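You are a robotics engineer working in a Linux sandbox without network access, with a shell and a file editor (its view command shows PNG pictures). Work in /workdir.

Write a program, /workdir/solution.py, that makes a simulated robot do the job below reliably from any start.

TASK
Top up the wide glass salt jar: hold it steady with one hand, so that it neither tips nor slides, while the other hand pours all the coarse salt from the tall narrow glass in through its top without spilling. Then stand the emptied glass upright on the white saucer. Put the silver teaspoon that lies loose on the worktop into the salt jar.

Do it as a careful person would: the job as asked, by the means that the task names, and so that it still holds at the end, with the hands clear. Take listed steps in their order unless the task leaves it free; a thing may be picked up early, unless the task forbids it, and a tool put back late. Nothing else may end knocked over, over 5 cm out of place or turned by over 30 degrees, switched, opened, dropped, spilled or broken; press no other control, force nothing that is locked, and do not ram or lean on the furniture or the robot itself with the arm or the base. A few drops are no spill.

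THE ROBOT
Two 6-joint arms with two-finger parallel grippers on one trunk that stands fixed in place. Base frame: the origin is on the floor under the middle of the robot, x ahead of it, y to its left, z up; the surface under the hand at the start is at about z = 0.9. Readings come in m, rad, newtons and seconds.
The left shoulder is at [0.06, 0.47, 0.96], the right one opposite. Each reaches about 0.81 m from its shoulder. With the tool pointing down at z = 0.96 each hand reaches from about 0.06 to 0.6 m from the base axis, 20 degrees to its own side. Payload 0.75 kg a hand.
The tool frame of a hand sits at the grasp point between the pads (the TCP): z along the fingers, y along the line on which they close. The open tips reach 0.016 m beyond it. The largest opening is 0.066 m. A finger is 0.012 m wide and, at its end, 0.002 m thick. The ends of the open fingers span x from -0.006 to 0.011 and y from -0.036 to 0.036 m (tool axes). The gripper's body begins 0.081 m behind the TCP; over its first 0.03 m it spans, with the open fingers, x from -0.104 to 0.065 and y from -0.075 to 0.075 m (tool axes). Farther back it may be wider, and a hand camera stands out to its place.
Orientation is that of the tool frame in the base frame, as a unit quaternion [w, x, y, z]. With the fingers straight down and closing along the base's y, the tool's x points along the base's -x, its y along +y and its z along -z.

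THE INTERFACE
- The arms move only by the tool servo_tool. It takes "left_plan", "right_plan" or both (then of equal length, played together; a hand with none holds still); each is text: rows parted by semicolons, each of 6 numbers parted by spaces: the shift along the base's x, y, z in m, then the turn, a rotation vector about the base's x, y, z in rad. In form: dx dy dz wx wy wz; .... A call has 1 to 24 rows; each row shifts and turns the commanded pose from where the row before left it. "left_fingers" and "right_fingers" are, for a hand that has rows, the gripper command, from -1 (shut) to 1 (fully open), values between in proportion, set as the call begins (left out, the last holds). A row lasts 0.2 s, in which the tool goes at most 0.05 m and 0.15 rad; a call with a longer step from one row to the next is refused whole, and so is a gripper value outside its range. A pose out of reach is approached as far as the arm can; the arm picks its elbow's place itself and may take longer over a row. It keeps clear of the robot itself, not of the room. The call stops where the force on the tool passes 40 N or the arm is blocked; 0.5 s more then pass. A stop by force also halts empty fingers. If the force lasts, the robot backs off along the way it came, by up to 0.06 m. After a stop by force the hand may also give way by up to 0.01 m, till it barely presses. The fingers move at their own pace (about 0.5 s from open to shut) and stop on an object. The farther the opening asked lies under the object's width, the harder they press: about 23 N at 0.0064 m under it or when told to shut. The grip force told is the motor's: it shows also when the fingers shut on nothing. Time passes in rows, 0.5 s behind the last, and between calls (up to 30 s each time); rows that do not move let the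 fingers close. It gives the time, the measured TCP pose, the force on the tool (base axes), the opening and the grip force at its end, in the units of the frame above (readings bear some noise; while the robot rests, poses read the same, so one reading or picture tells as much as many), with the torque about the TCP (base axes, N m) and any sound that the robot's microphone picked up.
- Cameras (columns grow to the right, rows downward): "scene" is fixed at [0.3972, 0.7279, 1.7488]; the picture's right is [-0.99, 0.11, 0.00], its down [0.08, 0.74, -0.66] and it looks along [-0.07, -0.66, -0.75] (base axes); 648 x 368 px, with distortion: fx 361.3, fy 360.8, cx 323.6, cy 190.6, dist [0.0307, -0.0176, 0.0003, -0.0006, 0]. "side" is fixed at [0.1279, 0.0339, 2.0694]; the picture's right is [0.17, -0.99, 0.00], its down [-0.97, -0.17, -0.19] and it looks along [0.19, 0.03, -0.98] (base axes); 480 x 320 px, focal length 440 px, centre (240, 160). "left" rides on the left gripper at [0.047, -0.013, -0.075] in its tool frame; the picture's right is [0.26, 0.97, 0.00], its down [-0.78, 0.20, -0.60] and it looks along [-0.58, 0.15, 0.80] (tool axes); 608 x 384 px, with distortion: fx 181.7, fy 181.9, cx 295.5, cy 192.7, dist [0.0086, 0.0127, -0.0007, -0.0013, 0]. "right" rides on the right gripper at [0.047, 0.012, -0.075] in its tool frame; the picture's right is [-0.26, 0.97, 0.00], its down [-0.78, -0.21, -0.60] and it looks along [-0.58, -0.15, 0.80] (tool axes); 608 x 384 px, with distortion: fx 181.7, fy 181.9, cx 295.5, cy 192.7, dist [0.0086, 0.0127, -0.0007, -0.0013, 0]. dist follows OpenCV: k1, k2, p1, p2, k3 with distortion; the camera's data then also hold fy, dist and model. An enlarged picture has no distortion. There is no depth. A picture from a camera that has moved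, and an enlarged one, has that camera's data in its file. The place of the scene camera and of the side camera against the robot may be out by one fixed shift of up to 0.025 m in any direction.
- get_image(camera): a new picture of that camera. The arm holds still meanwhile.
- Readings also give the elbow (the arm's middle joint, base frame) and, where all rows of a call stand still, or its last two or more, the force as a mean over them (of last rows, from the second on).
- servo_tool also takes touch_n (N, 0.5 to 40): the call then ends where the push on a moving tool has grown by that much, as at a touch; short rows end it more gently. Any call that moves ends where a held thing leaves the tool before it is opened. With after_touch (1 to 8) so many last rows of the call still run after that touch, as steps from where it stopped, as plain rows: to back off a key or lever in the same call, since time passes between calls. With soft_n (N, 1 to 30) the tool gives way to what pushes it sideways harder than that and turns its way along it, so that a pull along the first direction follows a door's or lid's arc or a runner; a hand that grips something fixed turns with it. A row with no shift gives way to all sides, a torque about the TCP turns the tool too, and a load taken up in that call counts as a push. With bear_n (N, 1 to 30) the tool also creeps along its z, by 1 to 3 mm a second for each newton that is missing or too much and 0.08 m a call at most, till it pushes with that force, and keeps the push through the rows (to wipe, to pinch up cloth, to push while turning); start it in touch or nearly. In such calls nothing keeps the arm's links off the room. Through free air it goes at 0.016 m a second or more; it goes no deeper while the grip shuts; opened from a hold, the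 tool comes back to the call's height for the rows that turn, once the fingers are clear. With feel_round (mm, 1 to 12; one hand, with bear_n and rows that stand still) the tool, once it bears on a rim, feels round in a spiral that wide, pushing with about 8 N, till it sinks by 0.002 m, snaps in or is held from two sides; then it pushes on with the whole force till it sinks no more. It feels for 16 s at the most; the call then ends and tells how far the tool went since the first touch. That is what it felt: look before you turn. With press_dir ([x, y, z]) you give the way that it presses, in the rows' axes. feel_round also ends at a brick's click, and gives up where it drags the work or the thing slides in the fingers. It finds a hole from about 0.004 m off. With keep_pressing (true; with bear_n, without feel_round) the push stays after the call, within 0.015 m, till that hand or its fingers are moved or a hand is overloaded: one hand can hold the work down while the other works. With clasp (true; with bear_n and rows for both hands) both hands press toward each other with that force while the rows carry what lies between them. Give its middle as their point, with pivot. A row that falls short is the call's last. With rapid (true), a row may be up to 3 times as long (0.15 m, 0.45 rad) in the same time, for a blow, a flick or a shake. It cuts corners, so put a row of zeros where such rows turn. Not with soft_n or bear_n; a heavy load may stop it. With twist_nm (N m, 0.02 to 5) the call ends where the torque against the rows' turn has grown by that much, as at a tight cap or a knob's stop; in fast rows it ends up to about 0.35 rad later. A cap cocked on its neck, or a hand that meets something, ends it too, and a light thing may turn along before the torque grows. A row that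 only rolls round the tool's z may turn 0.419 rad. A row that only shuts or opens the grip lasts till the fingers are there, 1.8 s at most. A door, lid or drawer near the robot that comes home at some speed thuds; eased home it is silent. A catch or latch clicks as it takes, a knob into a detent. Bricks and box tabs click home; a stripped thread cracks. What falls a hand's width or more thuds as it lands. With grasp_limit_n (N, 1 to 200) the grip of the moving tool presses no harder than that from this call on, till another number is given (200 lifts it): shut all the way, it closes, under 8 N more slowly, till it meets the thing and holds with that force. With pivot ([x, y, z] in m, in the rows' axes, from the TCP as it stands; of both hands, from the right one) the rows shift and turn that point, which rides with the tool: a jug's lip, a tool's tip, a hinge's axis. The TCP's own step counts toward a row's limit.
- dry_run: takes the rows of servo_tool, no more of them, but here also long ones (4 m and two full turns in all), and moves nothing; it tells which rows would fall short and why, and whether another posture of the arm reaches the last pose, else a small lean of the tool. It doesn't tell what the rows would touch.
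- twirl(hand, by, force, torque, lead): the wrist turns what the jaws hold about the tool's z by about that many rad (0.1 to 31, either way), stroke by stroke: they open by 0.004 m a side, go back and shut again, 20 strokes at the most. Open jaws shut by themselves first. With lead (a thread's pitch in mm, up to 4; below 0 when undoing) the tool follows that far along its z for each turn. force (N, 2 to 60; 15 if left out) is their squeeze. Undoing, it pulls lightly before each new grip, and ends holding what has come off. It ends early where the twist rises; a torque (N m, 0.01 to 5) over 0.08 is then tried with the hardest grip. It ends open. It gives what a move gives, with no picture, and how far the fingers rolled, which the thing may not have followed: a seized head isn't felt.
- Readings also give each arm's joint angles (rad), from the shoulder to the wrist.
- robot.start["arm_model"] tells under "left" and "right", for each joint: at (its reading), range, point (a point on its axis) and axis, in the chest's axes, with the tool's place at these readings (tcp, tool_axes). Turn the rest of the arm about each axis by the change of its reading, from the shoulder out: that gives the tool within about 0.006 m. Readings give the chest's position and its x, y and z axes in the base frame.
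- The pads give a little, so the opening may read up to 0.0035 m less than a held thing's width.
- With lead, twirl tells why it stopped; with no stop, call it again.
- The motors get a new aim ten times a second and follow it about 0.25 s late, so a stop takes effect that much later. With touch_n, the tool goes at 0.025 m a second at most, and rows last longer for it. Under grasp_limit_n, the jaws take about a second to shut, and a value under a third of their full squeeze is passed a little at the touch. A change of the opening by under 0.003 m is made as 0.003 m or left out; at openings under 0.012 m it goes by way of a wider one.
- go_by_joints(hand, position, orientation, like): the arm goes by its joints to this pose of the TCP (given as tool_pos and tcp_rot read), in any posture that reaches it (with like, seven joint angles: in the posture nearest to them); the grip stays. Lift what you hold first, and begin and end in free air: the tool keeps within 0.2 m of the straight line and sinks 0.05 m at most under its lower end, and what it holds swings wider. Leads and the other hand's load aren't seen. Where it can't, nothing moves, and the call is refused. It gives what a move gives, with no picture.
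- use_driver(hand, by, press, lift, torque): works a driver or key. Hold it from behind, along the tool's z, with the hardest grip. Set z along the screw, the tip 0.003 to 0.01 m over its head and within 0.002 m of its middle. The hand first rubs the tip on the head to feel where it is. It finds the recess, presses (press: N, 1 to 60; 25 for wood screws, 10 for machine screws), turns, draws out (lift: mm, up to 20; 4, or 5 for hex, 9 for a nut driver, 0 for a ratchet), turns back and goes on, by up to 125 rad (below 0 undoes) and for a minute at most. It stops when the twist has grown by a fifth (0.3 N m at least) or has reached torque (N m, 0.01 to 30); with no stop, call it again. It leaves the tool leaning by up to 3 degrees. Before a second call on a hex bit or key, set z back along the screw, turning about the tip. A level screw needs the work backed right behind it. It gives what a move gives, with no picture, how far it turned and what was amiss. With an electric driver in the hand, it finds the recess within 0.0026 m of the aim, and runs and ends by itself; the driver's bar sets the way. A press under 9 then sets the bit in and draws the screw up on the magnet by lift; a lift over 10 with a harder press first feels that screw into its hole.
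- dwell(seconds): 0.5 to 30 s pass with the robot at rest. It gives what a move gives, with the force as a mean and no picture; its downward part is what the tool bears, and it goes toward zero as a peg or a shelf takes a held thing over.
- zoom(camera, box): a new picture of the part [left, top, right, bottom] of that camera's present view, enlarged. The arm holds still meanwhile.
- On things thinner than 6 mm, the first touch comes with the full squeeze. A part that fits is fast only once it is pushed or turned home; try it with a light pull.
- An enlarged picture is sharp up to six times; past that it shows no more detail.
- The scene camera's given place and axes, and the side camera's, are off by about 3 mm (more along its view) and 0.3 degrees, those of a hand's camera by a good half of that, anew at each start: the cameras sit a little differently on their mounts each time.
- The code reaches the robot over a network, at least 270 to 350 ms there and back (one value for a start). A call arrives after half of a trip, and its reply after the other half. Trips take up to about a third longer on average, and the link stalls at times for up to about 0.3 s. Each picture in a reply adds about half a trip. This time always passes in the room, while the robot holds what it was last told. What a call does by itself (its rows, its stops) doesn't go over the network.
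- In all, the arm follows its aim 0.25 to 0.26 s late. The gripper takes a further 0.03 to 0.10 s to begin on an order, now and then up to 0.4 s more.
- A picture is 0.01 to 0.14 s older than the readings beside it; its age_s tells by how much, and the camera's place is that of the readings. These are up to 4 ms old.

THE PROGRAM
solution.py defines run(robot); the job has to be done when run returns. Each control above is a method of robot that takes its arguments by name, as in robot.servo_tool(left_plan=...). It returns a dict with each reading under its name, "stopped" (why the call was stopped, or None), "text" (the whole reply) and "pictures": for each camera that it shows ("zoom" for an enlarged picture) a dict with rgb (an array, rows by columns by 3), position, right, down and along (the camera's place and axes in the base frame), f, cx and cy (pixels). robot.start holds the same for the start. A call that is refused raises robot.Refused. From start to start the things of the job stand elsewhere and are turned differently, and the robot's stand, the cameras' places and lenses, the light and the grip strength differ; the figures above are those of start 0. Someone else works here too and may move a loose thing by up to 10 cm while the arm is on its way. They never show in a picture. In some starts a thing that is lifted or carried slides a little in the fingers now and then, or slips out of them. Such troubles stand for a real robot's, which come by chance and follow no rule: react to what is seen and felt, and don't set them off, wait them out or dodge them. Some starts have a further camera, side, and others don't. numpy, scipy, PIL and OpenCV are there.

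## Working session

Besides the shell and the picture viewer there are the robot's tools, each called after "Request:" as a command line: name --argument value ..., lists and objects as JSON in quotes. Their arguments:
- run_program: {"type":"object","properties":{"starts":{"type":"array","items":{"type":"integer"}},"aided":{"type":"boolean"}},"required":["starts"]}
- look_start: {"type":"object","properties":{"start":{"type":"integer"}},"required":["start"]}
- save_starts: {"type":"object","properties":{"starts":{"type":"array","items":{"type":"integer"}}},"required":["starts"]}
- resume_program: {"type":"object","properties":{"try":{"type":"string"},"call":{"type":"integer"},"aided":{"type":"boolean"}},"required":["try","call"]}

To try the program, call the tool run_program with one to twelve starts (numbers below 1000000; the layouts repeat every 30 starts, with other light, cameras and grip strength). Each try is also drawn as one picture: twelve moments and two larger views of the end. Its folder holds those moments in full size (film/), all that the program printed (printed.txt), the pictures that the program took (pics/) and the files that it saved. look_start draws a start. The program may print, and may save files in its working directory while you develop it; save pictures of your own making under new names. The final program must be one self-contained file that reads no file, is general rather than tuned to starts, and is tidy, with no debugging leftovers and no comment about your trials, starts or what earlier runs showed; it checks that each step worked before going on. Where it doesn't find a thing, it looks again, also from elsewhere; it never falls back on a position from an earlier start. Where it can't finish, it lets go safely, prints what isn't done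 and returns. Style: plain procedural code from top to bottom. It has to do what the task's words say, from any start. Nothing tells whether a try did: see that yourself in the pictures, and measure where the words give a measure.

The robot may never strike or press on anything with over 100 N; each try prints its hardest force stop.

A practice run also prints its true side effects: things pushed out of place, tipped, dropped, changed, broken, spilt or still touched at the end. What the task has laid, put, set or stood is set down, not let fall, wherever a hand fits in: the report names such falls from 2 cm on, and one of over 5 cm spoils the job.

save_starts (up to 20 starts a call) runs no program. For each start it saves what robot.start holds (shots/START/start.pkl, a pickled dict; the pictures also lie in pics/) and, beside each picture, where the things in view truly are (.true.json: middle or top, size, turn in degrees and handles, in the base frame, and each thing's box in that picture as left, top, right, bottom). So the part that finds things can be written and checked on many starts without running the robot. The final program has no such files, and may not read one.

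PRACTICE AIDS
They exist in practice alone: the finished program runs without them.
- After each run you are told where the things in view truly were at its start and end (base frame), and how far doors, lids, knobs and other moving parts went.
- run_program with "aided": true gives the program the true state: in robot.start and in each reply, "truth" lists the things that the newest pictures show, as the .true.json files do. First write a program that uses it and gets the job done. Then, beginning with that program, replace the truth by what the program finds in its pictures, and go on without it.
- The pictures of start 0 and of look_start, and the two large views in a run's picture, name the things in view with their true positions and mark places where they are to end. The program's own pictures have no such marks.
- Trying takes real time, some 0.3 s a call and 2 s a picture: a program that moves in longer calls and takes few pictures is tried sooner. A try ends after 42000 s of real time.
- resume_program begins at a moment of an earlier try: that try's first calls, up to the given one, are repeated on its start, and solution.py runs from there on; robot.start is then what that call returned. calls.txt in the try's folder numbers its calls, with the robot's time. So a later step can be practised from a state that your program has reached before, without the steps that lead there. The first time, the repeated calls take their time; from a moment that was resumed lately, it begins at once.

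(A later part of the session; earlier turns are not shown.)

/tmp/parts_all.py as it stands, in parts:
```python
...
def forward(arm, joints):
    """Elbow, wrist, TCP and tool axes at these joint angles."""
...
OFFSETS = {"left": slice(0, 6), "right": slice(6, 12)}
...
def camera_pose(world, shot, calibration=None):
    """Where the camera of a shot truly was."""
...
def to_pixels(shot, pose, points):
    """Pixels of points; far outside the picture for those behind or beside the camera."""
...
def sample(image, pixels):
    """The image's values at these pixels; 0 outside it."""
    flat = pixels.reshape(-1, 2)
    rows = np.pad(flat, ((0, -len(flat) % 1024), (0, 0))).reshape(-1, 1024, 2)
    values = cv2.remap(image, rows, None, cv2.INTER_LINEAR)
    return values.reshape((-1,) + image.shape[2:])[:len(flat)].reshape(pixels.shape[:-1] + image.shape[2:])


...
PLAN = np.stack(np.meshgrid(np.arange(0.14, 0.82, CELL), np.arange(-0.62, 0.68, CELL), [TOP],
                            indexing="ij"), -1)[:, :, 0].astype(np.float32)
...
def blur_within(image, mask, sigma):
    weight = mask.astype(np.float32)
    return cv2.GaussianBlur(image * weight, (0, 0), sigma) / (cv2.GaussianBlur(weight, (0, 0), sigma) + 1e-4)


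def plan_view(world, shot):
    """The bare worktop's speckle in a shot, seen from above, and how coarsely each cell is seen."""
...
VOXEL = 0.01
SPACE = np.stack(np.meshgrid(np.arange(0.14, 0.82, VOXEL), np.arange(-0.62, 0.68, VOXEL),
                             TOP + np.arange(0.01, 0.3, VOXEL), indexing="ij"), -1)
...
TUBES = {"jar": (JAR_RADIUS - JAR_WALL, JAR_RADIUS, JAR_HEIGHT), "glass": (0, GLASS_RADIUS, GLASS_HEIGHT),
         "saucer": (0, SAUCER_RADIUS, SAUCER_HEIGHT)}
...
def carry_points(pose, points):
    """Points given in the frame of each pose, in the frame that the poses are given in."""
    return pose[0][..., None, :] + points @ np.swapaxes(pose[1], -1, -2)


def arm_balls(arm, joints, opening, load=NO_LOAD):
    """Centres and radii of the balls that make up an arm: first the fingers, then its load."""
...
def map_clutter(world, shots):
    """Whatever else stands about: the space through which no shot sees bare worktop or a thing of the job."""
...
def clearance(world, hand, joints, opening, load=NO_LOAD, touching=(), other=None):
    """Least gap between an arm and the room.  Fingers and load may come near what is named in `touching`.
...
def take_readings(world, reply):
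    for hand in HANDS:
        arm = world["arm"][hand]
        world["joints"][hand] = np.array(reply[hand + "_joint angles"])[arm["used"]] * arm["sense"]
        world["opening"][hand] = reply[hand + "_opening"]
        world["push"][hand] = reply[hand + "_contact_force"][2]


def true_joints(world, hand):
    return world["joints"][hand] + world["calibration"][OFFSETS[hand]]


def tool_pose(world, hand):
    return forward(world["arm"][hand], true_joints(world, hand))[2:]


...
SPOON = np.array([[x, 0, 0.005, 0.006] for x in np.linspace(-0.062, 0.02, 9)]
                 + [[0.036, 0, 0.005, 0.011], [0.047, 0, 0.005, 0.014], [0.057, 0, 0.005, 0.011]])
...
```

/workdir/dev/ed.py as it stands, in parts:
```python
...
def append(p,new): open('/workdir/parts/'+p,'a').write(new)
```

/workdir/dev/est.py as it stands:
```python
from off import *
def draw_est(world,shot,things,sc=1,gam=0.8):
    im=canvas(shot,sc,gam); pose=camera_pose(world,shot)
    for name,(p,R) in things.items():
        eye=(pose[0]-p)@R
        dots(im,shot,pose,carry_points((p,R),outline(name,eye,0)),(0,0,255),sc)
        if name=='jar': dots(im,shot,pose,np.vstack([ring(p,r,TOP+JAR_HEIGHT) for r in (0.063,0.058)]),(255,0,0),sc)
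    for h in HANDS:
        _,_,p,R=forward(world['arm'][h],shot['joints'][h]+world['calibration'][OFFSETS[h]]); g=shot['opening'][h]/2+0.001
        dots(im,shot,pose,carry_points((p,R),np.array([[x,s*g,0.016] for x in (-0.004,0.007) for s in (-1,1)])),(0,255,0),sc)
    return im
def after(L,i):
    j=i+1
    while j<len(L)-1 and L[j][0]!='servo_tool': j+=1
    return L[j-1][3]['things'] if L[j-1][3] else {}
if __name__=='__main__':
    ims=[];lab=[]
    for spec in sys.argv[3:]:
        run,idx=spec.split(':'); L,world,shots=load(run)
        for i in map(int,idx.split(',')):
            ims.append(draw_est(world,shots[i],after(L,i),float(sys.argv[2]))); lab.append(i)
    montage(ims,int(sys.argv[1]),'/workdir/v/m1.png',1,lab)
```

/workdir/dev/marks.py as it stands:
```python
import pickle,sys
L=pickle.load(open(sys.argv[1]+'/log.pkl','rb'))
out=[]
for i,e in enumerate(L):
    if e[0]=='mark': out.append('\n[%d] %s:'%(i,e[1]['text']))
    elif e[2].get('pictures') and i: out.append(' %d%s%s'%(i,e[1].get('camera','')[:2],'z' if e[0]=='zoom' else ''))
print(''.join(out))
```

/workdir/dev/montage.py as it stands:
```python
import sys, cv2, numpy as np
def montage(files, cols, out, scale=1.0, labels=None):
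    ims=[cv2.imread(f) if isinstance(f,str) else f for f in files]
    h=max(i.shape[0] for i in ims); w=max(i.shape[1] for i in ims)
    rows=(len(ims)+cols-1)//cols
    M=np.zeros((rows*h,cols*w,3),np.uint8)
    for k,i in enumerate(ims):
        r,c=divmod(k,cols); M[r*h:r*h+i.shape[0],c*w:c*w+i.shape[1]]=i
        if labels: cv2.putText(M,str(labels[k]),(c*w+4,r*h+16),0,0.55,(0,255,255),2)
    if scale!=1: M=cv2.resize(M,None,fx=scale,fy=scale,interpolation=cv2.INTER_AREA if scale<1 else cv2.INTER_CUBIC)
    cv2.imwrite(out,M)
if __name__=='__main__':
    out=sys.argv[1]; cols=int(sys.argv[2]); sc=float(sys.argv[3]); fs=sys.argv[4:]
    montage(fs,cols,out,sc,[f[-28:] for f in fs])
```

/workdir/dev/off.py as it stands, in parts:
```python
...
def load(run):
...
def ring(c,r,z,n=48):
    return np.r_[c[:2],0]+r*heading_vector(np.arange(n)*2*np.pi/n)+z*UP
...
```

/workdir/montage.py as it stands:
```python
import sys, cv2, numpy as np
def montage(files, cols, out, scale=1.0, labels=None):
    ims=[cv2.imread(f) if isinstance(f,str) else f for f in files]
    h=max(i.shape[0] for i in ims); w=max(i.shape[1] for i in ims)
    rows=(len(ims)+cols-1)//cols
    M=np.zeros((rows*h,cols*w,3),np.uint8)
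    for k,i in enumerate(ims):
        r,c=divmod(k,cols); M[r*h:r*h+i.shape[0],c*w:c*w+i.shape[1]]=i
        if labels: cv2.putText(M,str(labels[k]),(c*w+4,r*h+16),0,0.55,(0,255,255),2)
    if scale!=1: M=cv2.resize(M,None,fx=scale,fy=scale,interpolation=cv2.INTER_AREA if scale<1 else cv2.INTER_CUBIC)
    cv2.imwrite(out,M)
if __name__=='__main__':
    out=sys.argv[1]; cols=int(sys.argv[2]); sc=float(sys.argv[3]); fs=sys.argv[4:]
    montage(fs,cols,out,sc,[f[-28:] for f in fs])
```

```bash
cd /workdir/dev; cat off.py; cat > jt.py <<'E'
from off import *
np.set_printoptions(precision=3,suppress=True,linewidth=220)
L,world,shots=load(sys.argv[1]); 
for a,b in zip(map(int,sys.argv[2::2]),map(int,sys.argv[3::2])):
  for i in range(a,b):
    n,k,r,s=L[i]
    if n!='servo_tool': continue
    take_readings(world,r); h='left' if 'left_plan' in k else 'right'
    world['calibration']=s['calibration']
    j=world['joints'][h]; arm=world['arm'][h]
    print(i,h[0],'j',j,'flex %.2f'%(j[2]-arm['bend']),'aim-j',np.rint(1e3*(s['aim'][h]-j)).astype(int),'sag',np.rint(1e3*s['sag'][h]).astype(int),'z %.4f aimz %.4f'%(tool_pose(world,h)[0][2],forward(arm,s['aim'][h]+world['calibration'][OFFSETS[h]])[2][2]),r[h+'_contact_force'],r[h+'_ft_torque'])
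E
python3 jt.py 023_start0 246 266 350 364 378 406
```

```text
import pickle, sys, glob, time
sys.path.insert(0,'/workdir')
src=''.join(open(f).read() for f in sorted(glob.glob('/workdir/parts/*.py')))
open('/tmp/parts_all.py','w').write(src)
exec(compile(src,'/tmp/parts_all.py','exec'))
from montage import montage
np.set_printoptions(precision=2,suppress=True,linewidth=200)
NAMES={'salt jar':'jar','beer glass':'glass','saucer':'saucer','long teaspoon':'spoon'}
class R_: pass
def load(run):
    if not run.startswith('/'): run='/workdir/runs/'+run.split('/')[-1]
    L=pickle.load(open(run+'/log.pkl','rb'))
    world=new_world(L[0][2])
    shots={}; T={}
    for i,e in enumerate(L):
        n,k,r=e[:3]
        if 'time' in r: take_readings(world,r)
        T={**T,**{NAMES[t['name']]:t for t in r.get('truth',[]) if t['name'] in NAMES}}
        for c,p in r.get('pictures',{}).items():
            s=make_shot(world,k.get('camera',c),p); s['rgb']=np.asarray(p['rgb']); s['zoomed']=c=='zoom'; s['truth']=T; s['snap']=e[3]; s['index']=i
            shots[i if i else c]=s
    if 'calibration' in L[-1][3]: world['calibration']=L[-1][3]['calibration']
    return L,world,shots
def ring(c,r,z,n=48):
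    return np.r_[c[:2],0]+r*heading_vector(np.arange(n)*2*np.pi/n)+z*UP
def dots(im,shot,pose,P,col,sc):
    for u in to_pixels(shot,pose,np.asarray(P)):
        if u[0]>-100: cv2.circle(im,tuple(np.rint(((u+0.5)*sc-0.5)*16).astype(int)),12,col,-1,cv2.LINE_AA,4)
def canvas(shot,sc=1,gam=0.7):
    im=np.ascontiguousarray((255*(shot['rgb'][...,::-1]/255.)**gam).astype(np.uint8))
    return cv2.resize(im,None,fx=sc,fy=sc,interpolation=cv2.INTER_CUBIC)
def overlay(world,shot,sc=1,gam=0.7):
    im=canvas(shot,sc,gam); pose=camera_pose(world,shot)
    for k,t in shot['truth'].items():
        c=np.array(t['centre'])
        if k=='jar': P=np.vstack([ring(c,0.061,c[2]+0.06),ring(c,0.063,c[2]-0.059)])
        if k=='glass': P=np.vstack([ring(c,0.031,c[2]+0.0625,24),ring(c,0.026,c[2]-0.0625,24)])
        if k=='saucer': P=ring(c,0.062,c[2]+0.007)
        if k=='spoon': P=c+np.linspace(-0.0675,0.0675,10)[:,None]*heading_vector(np.array(t['yaw']*DEG))
        dots(im,shot,pose,P,(0,0,255),sc)
    for h in HANDS:
        _,_,p,R=forward(world['arm'][h],shot['joints'][h]+world['calibration'][OFFSETS[h]]); g=shot['opening'][h]/2+0.001
        dots(im,shot,pose,carry_points((p,R),np.array([[x,s*g,0.016] for x in (-0.004,0.007) for s in (-1,1)])),(0,255,0),sc)
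    return im
246 l j [-0.129  0.405  1.314 -0.04   1.485  2.258] flex 1.12 aim-j [ -4 -20  10  15 -22  -5] sag [ -4 -32  11   8 -20   0] z 0.9694 aimz 0.9754 [9.4, -1.2, 3.7] [-0.02, 0.47, 0.0]
254 l j [-0.129  0.426  1.382 -0.031  1.401  2.271] flex 1.19 aim-j [ -4  -8  15  10 -25  -1] sag [ -7 -32  11   8 -17  -2] z 0.9394 aimz 0.9386 [3.1, -0.1, 6.4] [0.02, 0.45, 0.06]
255 l j [-0.129  0.435  1.375 -0.037  1.395  2.271] flex 1.18 aim-j [ -4  -7  -1   7 -22  -7] sag [ -7 -22   4   8 -20  -4] z 0.9372 aimz 0.9404 [-17.2, 1.7, -0.6] [0.12, 0.39, 0.02]
259 l j [-0.129  0.429  1.401 -0.033  1.347  2.269] flex 1.21 aim-j [ -4  12  14   7 -11   2] sag [ -7 -21   4   8 -20  -4] z 0.9323 aimz 0.9224 [12.0, -2.9, 18.3] [0.78, -0.34, 0.13]
260 l j [-0.129  0.429  1.405 -0.031  1.342  2.269] flex 1.21 aim-j [ -4  14  14   5 -12   2] sag [-7 -2  3  8 -6 -4] z 0.9311 aimz 0.9204 [10.1, -2.6, 20.0] [0.85, -0.42, 0.17]
261 l j [-0.129  0.428  1.405 -0.031  1.34   2.269] flex 1.21 aim-j [ -4  17  18   5 -16   2] sag [-7 -2  3  8 -6 -4] z 0.9316 aimz 0.9184 [8.6, -1.3, 20.2] [0.82, -0.44, 0.18]
262 l j [-0.129  0.428  1.407 -0.031  1.339  2.269] flex 1.21 aim-j [-4 14  9  5 -5  2] sag [-7 -2  3  8 -6 -4] z 0.9310 aimz 0.9218 [-0.9, -1.0, 13.9] [0.77, -1.17, 0.14]
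264 l j [-0.129  0.428  1.405 -0.028  1.344  2.278] flex 1.21 aim-j [ -4  14  11   2 -10  -7] sag [-7 -2  3  8 -6 -4] z 0.9316 aimz 0.9218 [-9.8, -0.2, 8.9] [0.73, -0.87, -0.04]
350 l j [-0.094  0.478  1.311 -0.185  1.538  2.335] flex 1.12 aim-j [ -4 -24  15  10 -22  -9] sag [ -5 -20  11   7 -18  -1] z 0.9415 aimz 0.9472 [21.3, -3.5, 8.4] [0.46, 0.23, -0.22]
351 l j [-0.096  0.48   1.307 -0.183  1.538  2.321] flex 1.11 aim-j [  2   5  -3   9 -19  -7] sag [ -5 -10   4   7 -17  -1] z 0.9416 aimz 0.9392 [-18.3, 0.8, 2.2] [0.47, -0.11, -0.04]
352 l j [-0.094  0.485  1.302 -0.183  1.538  2.32 ] flex 1.11 aim-j [  6   9   0   4 -16   1] sag [ -5 -10   4   7 -17  -4] z 0.9406 aimz 0.9361 [-17.7, -1.8, 4.1] [0.6, -0.58, -0.01]
353 l j [-0.093  0.485  1.302 -0.188  1.539  2.327] flex 1.11 aim-j [  9  12  15   8 -14  -2] sag [ -5 -10   4   7 -17  -4] z 0.9409 aimz 0.9305 [-5.1, -4.2, 11.8] [0.88, -1.05, -0.01]
357 l j [-0.093  0.478  1.318 -0.183  1.504  2.332] flex 1.12 aim-j [ 13  35  27   9 -23   2] sag [ -5 -10   4   7 -17  -4] z 0.9386 aimz 0.9146 [7.4, -6.9, 29.7] [1.91, -0.94, -0.05]
358 l j [-0.093  0.478  1.319 -0.18   1.499  2.332] flex 1.12 aim-j [ 13  37  30   6 -24   3] sag [ -5  18  16   7 -18  -4] z 0.9381 aimz 0.9126 [13.2, -7.1, 32.5] [2.12, -1.05, -0.04]
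359 l j [-0.093  0.478  1.319 -0.18   1.496  2.332] flex 1.12 aim-j [ 13  39  33   6 -26   4] sag [ -5  18  16   7 -18  -4] z 0.9380 aimz 0.9106 [7.9, -7.3, 31.9] [2.11, -1.01, 0.0]
360 l j [-0.094  0.478  1.321 -0.178  1.494  2.332] flex 1.13 aim-j [ 14  35  25   4 -15   2] sag [ -5  18  16   7 -18  -4] z 0.9373 aimz 0.9140 [6.1, -5.6, 26.2] [2.0, -1.48, -0.02]
362 l j [-0.093  0.476  1.323 -0.182  1.494  2.337] flex 1.13 aim-j [ 13  37  23   8 -15  -3] sag [ -5  18  16   7 -18  -4] z 0.9379 aimz 0.9140 [13.9, -7.9, 28.7] [2.09, -0.78, -0.24]
378 l j [-0.126  0.452  1.309 -0.035  1.487  2.269] flex 1.11 aim-j [ -4 -43  12  10 -21  -5] sag [ -5  18   8   7 -17  -3] z 0.9490 aimz 0.9653 [22.4, -3.4, 1.9] [-0.03, 0.42, 0.0]
386 l j [-0.129  0.438  1.381 -0.038  1.401  2.278] flex 1.19 aim-j [ -9 -44  11   8 -24  -5] sag [ -7 -29   8   7 -16  -3] z 0.9342 aimz 0.9513 [21.6, -2.1, 0.7] [0.18, 0.4, -0.01]
387 l j [-0.129  0.438  1.367 -0.037  1.398  2.276] flex 1.17 aim-j [ -5 -45   2  10 -23  -9] sag [ -7 -30   0   7 -19  -3] z 0.9381 aimz 0.9585 [2.7, 0.0, -5.7] [-0.03, 0.36, -0.01]
391 l j [-0.126  0.436  1.398 -0.037  1.356  2.272] flex 1.20 aim-j [ -6  -3  12  11 -18  -7] sag [ -7 -30   0   7 -19  -3] z 0.9300 aimz 0.9278 [6.4, -2.6, 9.3] [0.46, 0.22, -0.03]
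392 l j [-0.126  0.436  1.398 -0.037  1.356  2.272] flex 1.20 aim-j [ -6  -1  16  11 -24  -7] sag [ -7 -17   1   7 -13  -3] z 0.9300 aimz 0.9258 [0.7, -0.9, 8.7] [0.36, 0.21, 0.07]
393 l j [-0.127  0.436  1.4   -0.037  1.353  2.272] flex 1.20 aim-j [ -5   1  18  11 -27  -6] sag [ -7 -17   1   7 -13  -3] z 0.9294 aimz 0.9238 [3.7, -2.4, 10.1] [0.47, 0.22, 0.0]
394 l j [-0.131  0.436  1.407 -0.037  1.342  2.272] flex 1.21 aim-j [ -1   3  14  11 -21  -6] sag [ -7 -17   1   7 -13  -3] z 0.9273 aimz 0.9218 [5.7, -3.7, 12.4] [0.58, 0.17, -0.01]
395 l j [-0.131  0.436  1.408 -0.037  1.34   2.272] flex 1.21 aim-j [ -1   5  17  11 -25  -6] sag [ -7 -17   1   7 -13  -3] z 0.9270 aimz 0.9198 [6.0, -1.5, 12.3] [0.67, 0.22, -0.01]
396 l j [-0.133  0.436  1.41  -0.037  1.335  2.272] flex 1.21 aim-j [  1   7  19  11 -26  -6] sag [ -7 -17   1   7 -13  -3] z 0.9264 aimz 0.9178 [4.8, -3.4, 11.7] [0.71, 0.14, 0.01]
397 l j [-0.133  0.436  1.414 -0.037  1.328  2.272] flex 1.22 aim-j [  1   9  18  11 -24  -6] sag [ -7 -17   1   7 -13  -3] z 0.9253 aimz 0.9158 [4.9, -4.2, 14.2] [0.83, 0.04, 0.02]
398 l j [-0.133  0.438  1.415 -0.037  1.325  2.272] flex 1.22 aim-j [  1   9  21  11 -27  -6] sag [ -7 -17   1   7 -13  -3] z 0.9240 aimz 0.9138 [3.3, -3.7, 14.7] [0.8, 0.09, 0.03]
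399 l j [-0.134  0.438  1.417 -0.037  1.318  2.272] flex 1.22 aim-j [  2  11  22  11 -26  -6] sag [ -7 -17   1   7 -13  -3] z 0.9235 aimz 0.9118 [4.2, -3.0, 15.5] [0.86, 0.04, 0.06]
400 l j [-0.134  0.442  1.424 -0.037  1.309  2.276] flex 1.23 aim-j [  2   9  19  11 -22  -9] sag [ -7 -17   1   7 -13  -3] z 0.9196 aimz 0.9098 [5.0, -4.8, 12.8] [0.89, -0.01, -0.02]
401 l j [-0.136  0.442  1.426 -0.037  1.306  2.276] flex 1.23 aim-j [  4  11  20  11 -25  -9] sag [ -7 -17   1   7 -13  -3] z 0.9190 aimz 0.9078 [5.3, -4.2, 14.6] [0.99, 0.07, -0.06]
402 l j [-0.136  0.443  1.426 -0.037  1.302  2.276] flex 1.23 aim-j [  4  13  24  11 -26  -9] sag [ -7 -17   1   7 -13  -3] z 0.9185 aimz 0.9058 [4.4, -5.3, 15.3] [1.1, 0.01, -0.01]
403 l j [-0.134  0.445  1.428 -0.038  1.3    2.278] flex 1.23 aim-j [  2   7  16  12 -15 -11] sag [ -7 -17   1   7 -13  -3] z 0.9170 aimz 0.9092 [-4.6, -2.2, 11.6] [0.31, -0.44, 0.01]
405 l j [-0.127  0.445  1.428 -0.037  1.311  2.272] flex 1.23 aim-j [ -5   7  16  11 -26  -5] sag [ -7 -17   1   7 -13  -3] z 0.9170 aimz 0.9092 [3.6, -1.1, 15.9] [0.15, 0.45, 0.0]
```

```bash
cd /workdir/dev; python3 marks.py ../runs/023_start0 | sed -n '/\[243\]/,/\[270\]/p' | head -30; python3 est.py 2 1.3 023_start0:249,250,256,354
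```

```text
[243] plan_spoon -> True:
[245] set_fingers left -> 0.0296:
[247] travel left -> True: 248le 249scz 250siz
[251] best_of -> [ 0  2 -4] 0.66:
[252] close_look spoon -> True:
[253] come_to left spoon -> True: 256le
[257] best_of -> [0 0 0] 0.68:
[258] close_look spoon -> True:
[263] sink_to_touch left -> True:
[265] set_fingers left -> 0.0:
[266] grip_thing left spoon -> False:
[267] take_spoon -> False:
[268] put_spoon -> False:
[270] set_fingers left -> 0.024: 272le 273ri 274scz 275siz
```

View /workdir/v/m1.png

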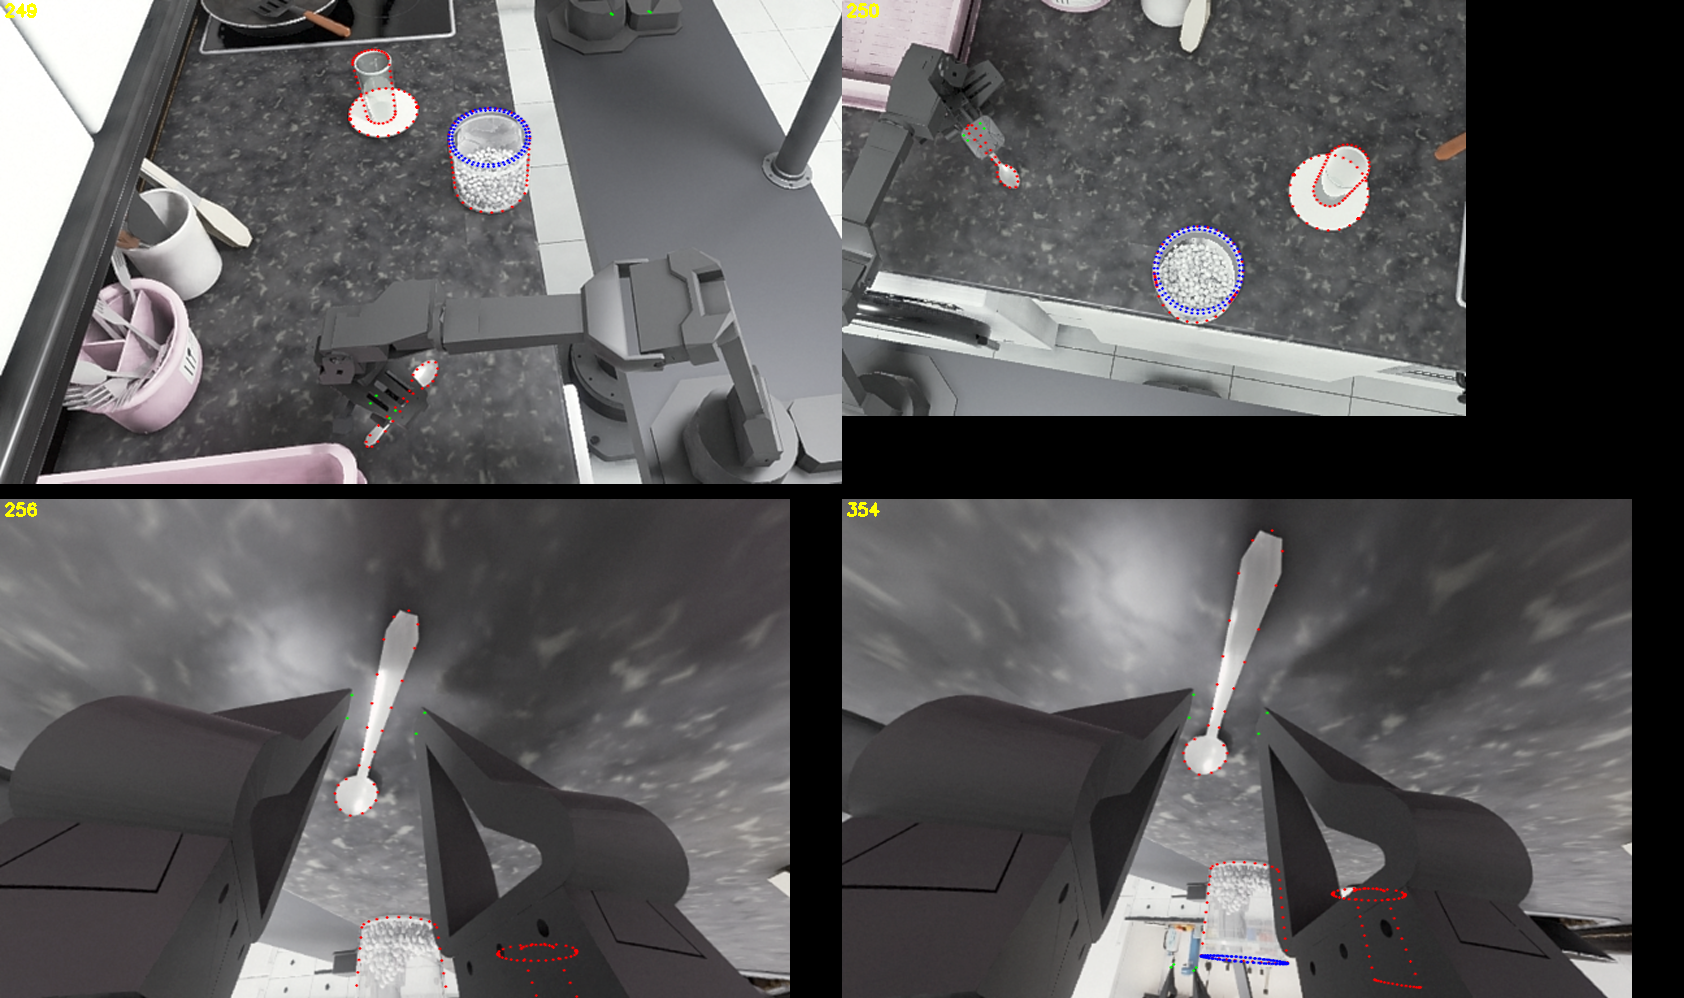

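```bash
cd /workdir/dev; cat > cm.py <<'E'
from off import *
import off
def survey_world(run):
    L,world,shots=load(run)
    i=[k for k,e in enumerate(L) if e[0]=='mark' and e[1]['text'].startswith('survey')][0]
    world['things']=dict(L[i][3]['things']); world['calibration']=L[i][3]['calibration']
    S=[s for k,s in shots.items() if not isinstance(k,str) and k<i]
    return L,world,shots,S
def heights(world):
    occ=world['clutter']==0
    return (occ*np.arange(1,occ.shape[2]+1)).max(2)
def paint(world,sc=7):
    h=heights(world); im=cv2.applyColorMap((h*16).clip(0,255).astype(np.uint8),cv2.COLORMAP_JET); im[h==0]=40
    im=cv2.resize(im,None,fx=sc,fy=sc,interpolation=cv2.INTER_NEAREST)
    for n,(p,R) in world['things'].items():
        P=ring(p,TUBES[n][1],0) if n in TUBES else carry_points((p,R),SPOON[:,:3])
        for q in P: cv2.circle(im,tuple(np.rint(((q-SPACE[0,0,0])[1::-1]/VOXEL+0.5)*sc).astype(int)),1,(255,255,255),-1)
    return im
if __name__=='__main__':
    L,world,shots,S=survey_world(sys.argv[1]); map_clutter(world,S); im=paint(world)
    for i in map(int,sys.argv[2:]):
        take_readings(world,L[i][2]); h='left' if 'left_plan' in L[i][1] else 'right'
        c,r=arm_balls(world['arm'][h],true_joints(world,h),0.03)
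        print(i,clearance(world,h,true_joints(world,h)[None],0.03,touching=['worktop']))
        for q,rr in zip(c[20:-10],r[20:-10]):
            cv2.circle(im,tuple(np.rint(((q-SPACE[0,0,0])[1::-1]/VOXEL+0.5)*7).astype(int)),int(rr/VOXEL*7),(0,255,255),1); print(np.round(q,3).tolist(),rr)
    cv2.imwrite('/workdir/v/m1.png',cv2.resize(im[::-1,::-1],None,fx=1.6,fy=1.6))
E
python3 cm.py 023_start0 358
```

```text
358 [0.01]
[0.47999998927116394, 0.44200000166893005, 1.0230000019073486] 0.022
[0.5019999742507935, 0.42100000381469727, 1.0240000486373901] 0.022
[0.5239999890327454, 0.4009999930858612, 1.024999976158142] 0.022
[0.5460000038146973, 0.3799999952316284, 1.0260000228881836] 0.022
[0.5680000185966492, 0.35899999737739563, 1.0260000228881836] 0.022
[0.5590000152587891, 0.43700000643730164, 1.0089999437332153] 0.021
[0.5460000038146973, 0.42399999499320984, 1.0290000438690186] 0.02
[0.5239999890327454, 0.4020000100135803, 1.0529999732971191] 0.035
[0.4950000047683716, 0.3709999918937683, 1.0679999589920044] 0.025
[0.4729999899864197, 0.3479999899864197, 1.069000005722046] 0.032
[0.5370000004768372, 0.4169999957084656, 1.0889999866485596] 0.035
[0.5429999828338623, 0.42500001192092896, 1.1319999694824219] 0.04
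```

View /workdir/v/m1.png

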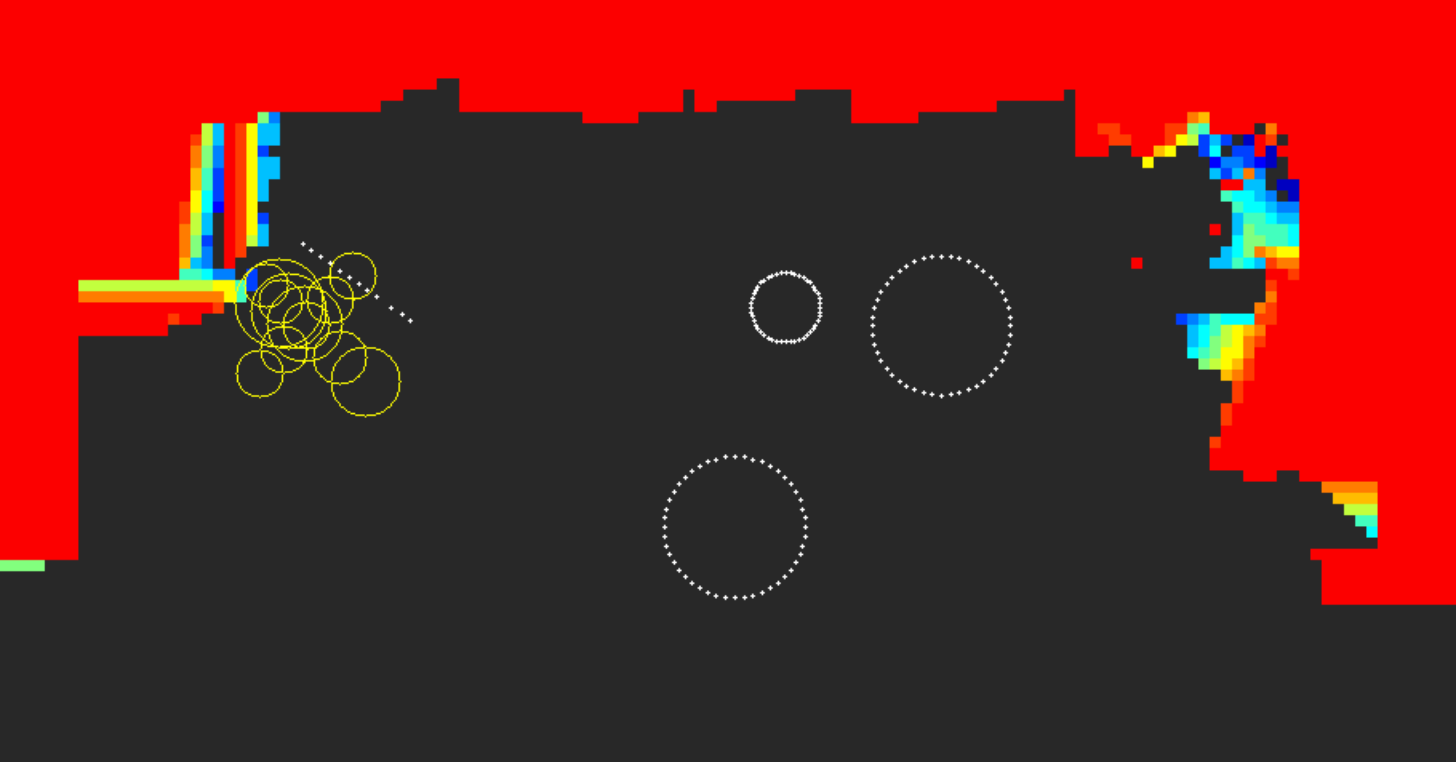

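```bash
cd /workdir/dev; cat > cm2.py <<'E'
from cm import *
L,world,shots,S=survey_world(sys.argv[1]); ims=[];lab=[]
for s in S:
    sp,co=plan_view(world,s); bare=np.isfinite(co)
    rgb=sample(s['rgb'],to_pixels(s,camera_pose(world,s),PLAN))[...,::-1].copy()
    rgb=(255*(rgb/255.)**0.7).astype(np.uint8)
    edge=cv2.morphologyEx(bare.astype(np.uint8),cv2.MORPH_GRADIENT,np.ones((3,3),np.uint8))>0
    rgb[bare]=(0.8*rgb[bare]+[0,50,0]).astype(np.uint8); rgb[edge]=(0,255,0)
    ims.append(np.ascontiguousarray(rgb[::-1,::-1])); lab.append('%d%s'%(s['index'],s['camera']))
montage(ims,4,'/workdir/v/m1.png',0.48,lab)
E
python3 cm2.py 023_start0
```

```text
(no output)
```

View /workdir/v/m1.png

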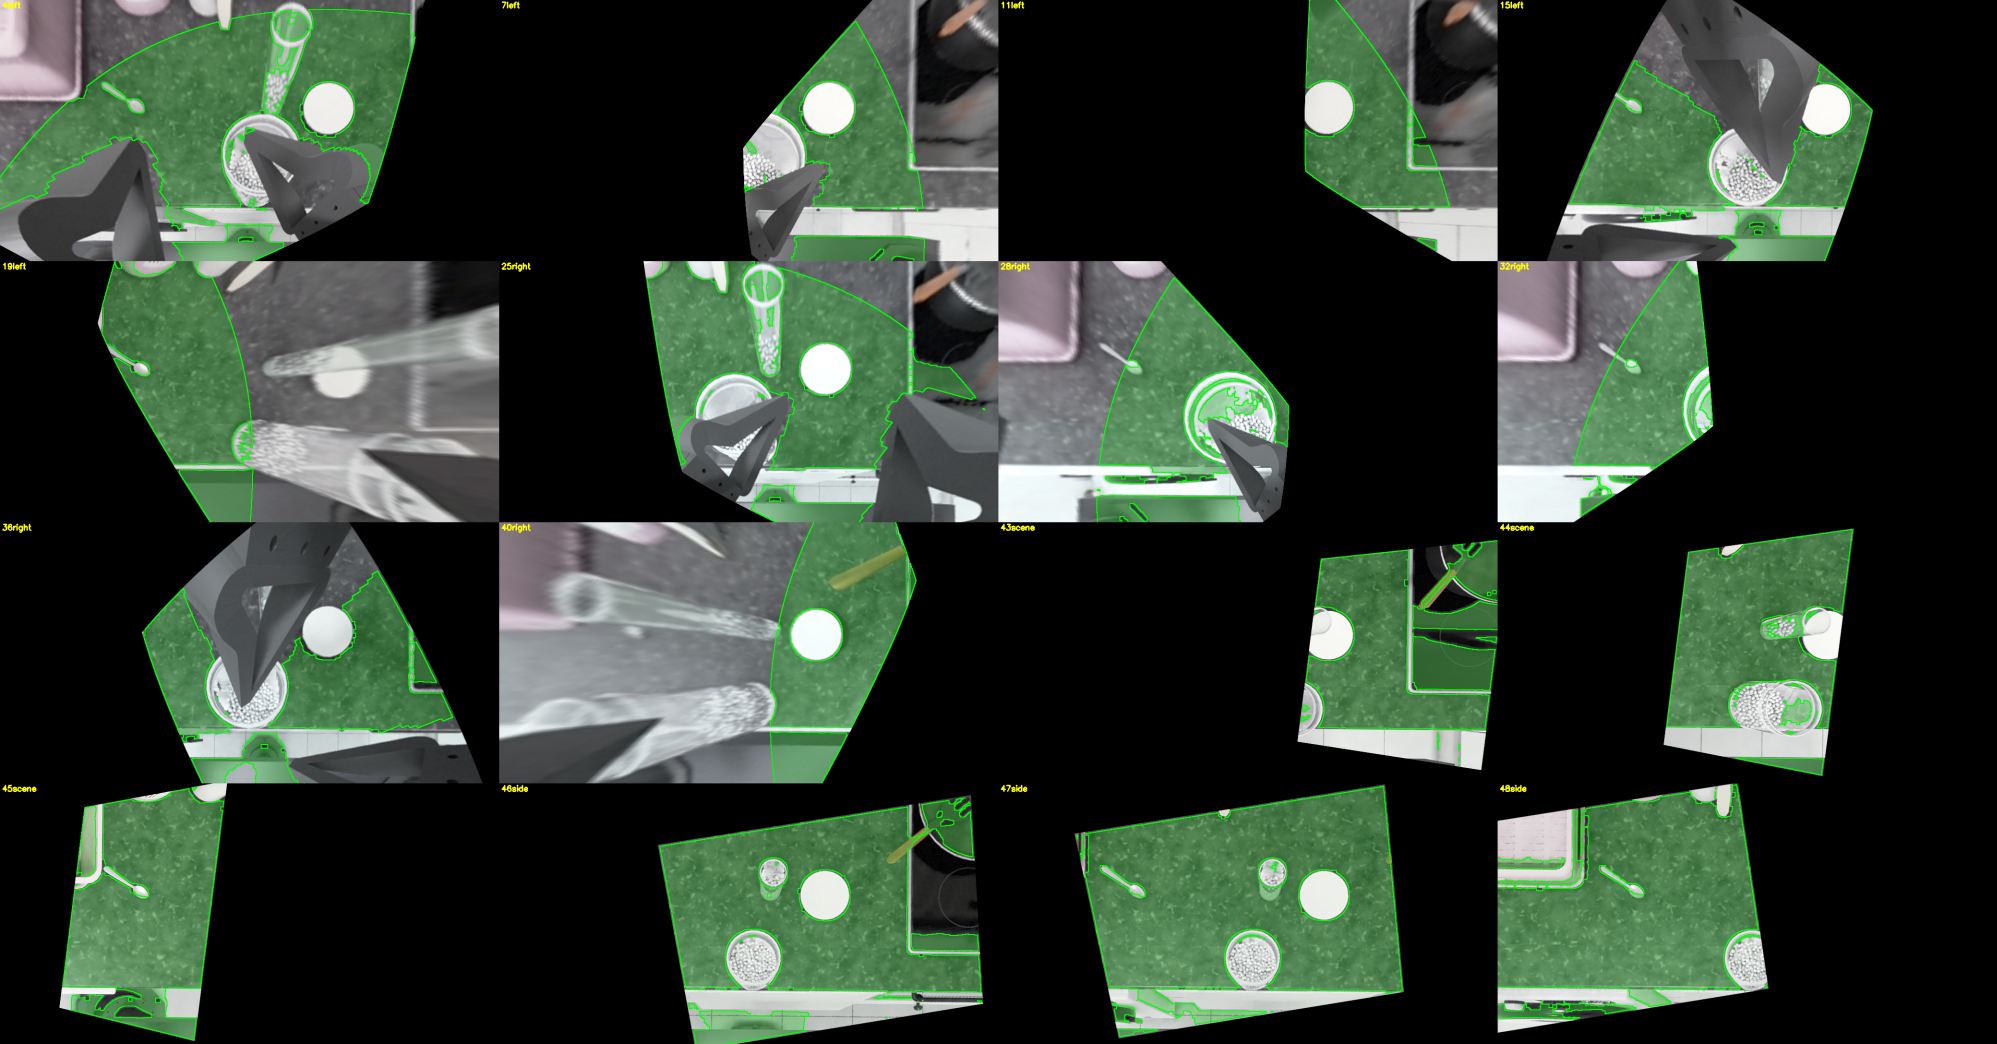

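```bash
cd /workdir/dev; ls ../shots | head -50 | tr '\n' ' '; ls ../shots/0 ../shots/0/*; cat montage.py; python3 - <<'E'
import cv2,glob,sys
sys.path.insert(0,'/workdir')
from montage import montage
ims=[];lab=[]
for s in range(0,30):
    f=glob.glob('/workdir/shots/%d/pics/*side*.png'%s)
    if f: ims.append(cv2.imread(f[0])); lab.append(s)
montage(ims,6,'/workdir/v/m1.png',0.68,lab)
E
```

```text
0 1 10 11 12 13 14 15 16 17 18 19 2 20 21 22 23 24 25 26 27 28 29 3 30 31 32 33 34 35 36 37 38 39 4 5 6 7 8 9 ../shots/0/start.pkl

../shots/0:
pics
start.pkl

../shots/0/pics:
000_left.json
000_left.png
000_left.true.json
000_right.json
000_right.png
000_right.true.json
000_scene.json
000_scene.png
000_scene.true.json
000_side.json
000_side.png
000_side.true.json
import sys, cv2, numpy as np
def montage(files, cols, out, scale=1.0, labels=None):
    ims=[cv2.imread(f) if isinstance(f,str) else f for f in files]
    h=max(i.shape[0] for i in ims); w=max(i.shape[1] for i in ims)
    rows=(len(ims)+cols-1)//cols
    M=np.zeros((rows*h,cols*w,3),np.uint8)
    for k,i in enumerate(ims):
        r,c=divmod(k,cols); M[r*h:r*h+i.shape[0],c*w:c*w+i.shape[1]]=i
        if labels: cv2.putText(M,str(labels[k]),(c*w+4,r*h+16),0,0.55,(0,255,255),2)
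    if scale!=1: M=cv2.resize(M,None,fx=scale,fy=scale,interpolation=cv2.INTER_AREA if scale<1 else cv2.INTER_CUBIC)
    cv2.imwrite(out,M)
if __name__=='__main__':
    out=sys.argv[1]; cols=int(sys.argv[2]); sc=float(sys.argv[3]); fs=sys.argv[4:]
    montage(fs,cols,out,sc,[f[-28:] for f in fs])
```

View /workdir/v/m1.png

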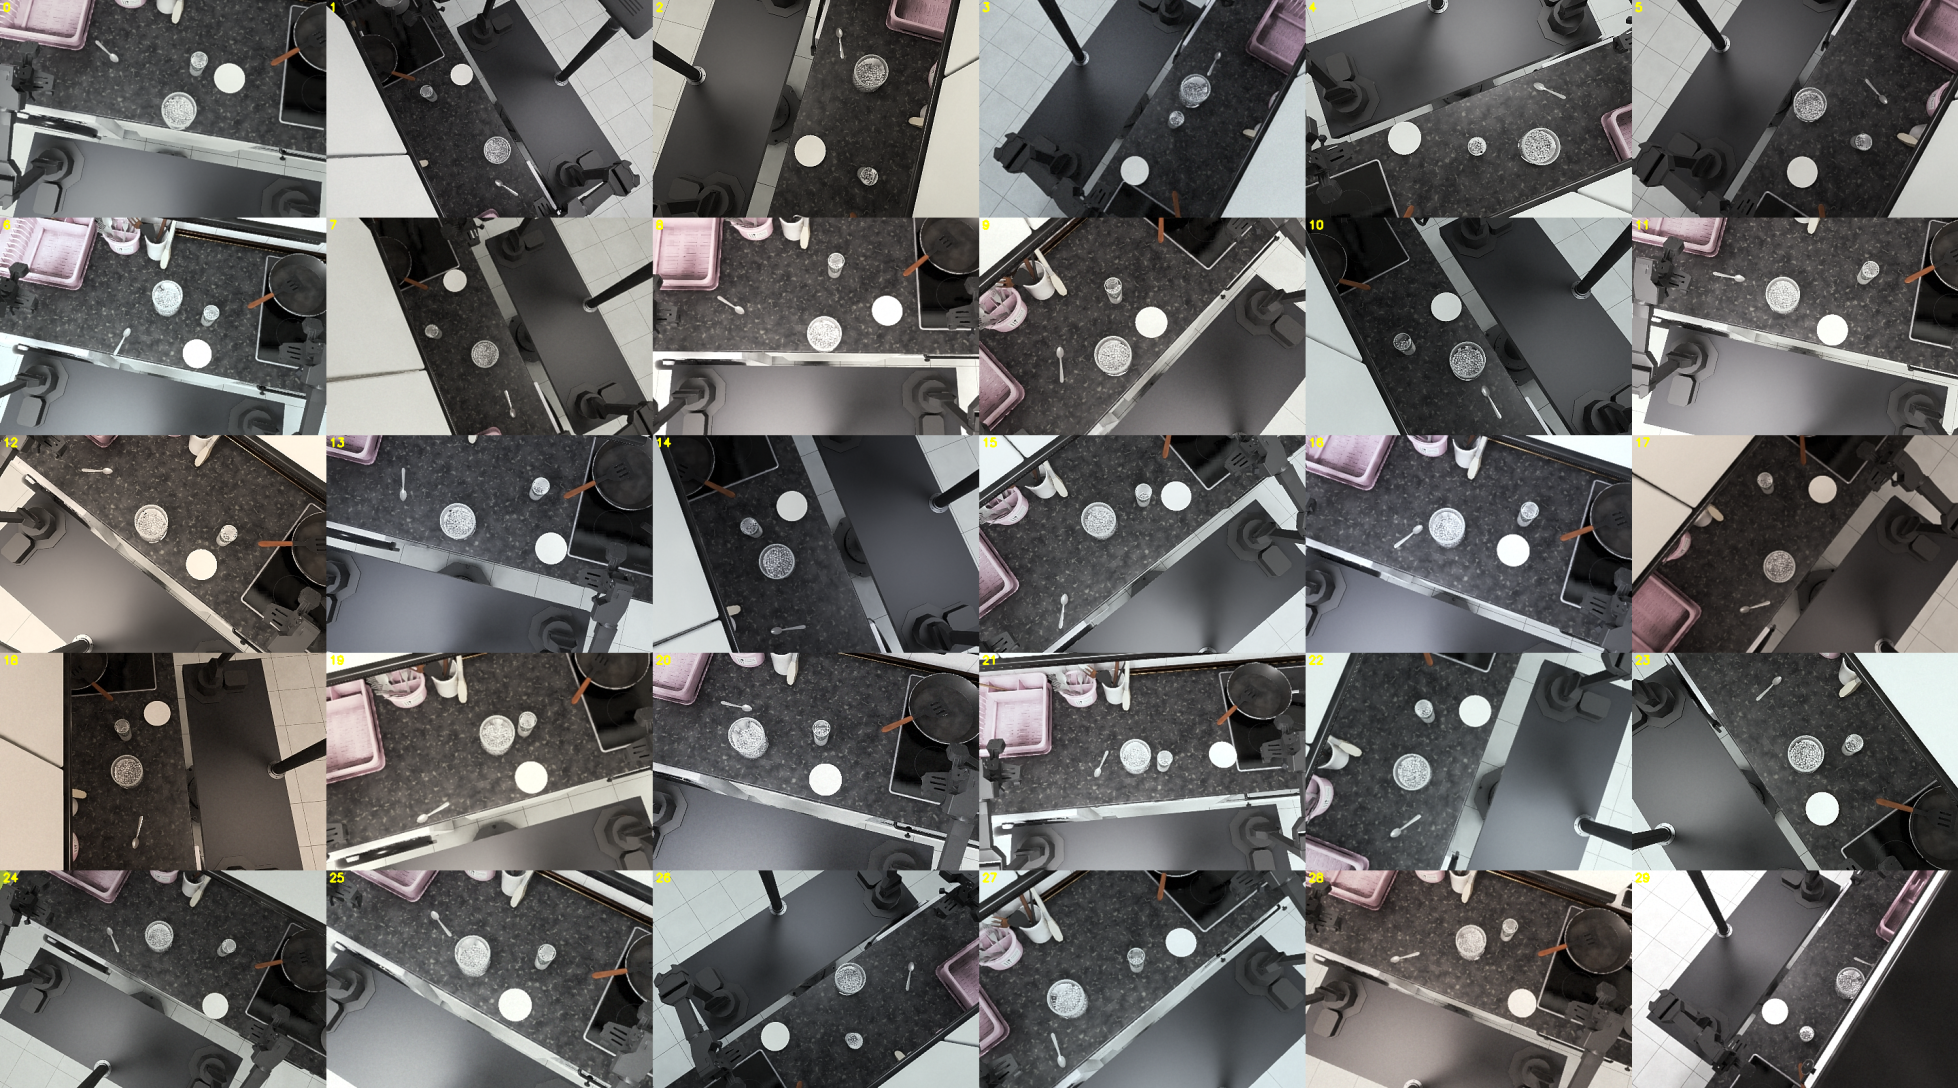

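```bash
cd /workdir/dev; cat > cm3.py <<'E'
from cm import *
ims=[];lab=[]
for run in sys.argv[1:]:
    L,world,shots,S=survey_world(run)
    for s in (S[0],S[5],S[9],S[-4],S[-3],S[-1]):
        sp,co=plan_view(world,s); bare=np.isfinite(co)
        px=to_pixels(s,camera_pose(world,s),PLAN); seen=sample(np.ones_like(s['green']),px)>0.99
        g=blur_within(sample(s['green'],px),seen,2.5); g-=np.median(g[bare])
        im=cv2.applyColorMap(np.clip(128+g/0.1*128,0,255).astype(np.uint8),cv2.COLORMAP_JET); im[~seen]=0; im[~bare]//=2
        ims.append(np.ascontiguousarray(im[::-1,::-1])); lab.append('%d%s %.3f'%(s['index'],s['camera'],np.percentile(np.abs(g[bare]),90)))
montage(ims,6,'/workdir/v/m1.png',0.32,lab)
E
python3 cm3.py 023_start0 023_start5 023_start12 023_start19 020_start10 020_start7
```

```text
(no output)
```

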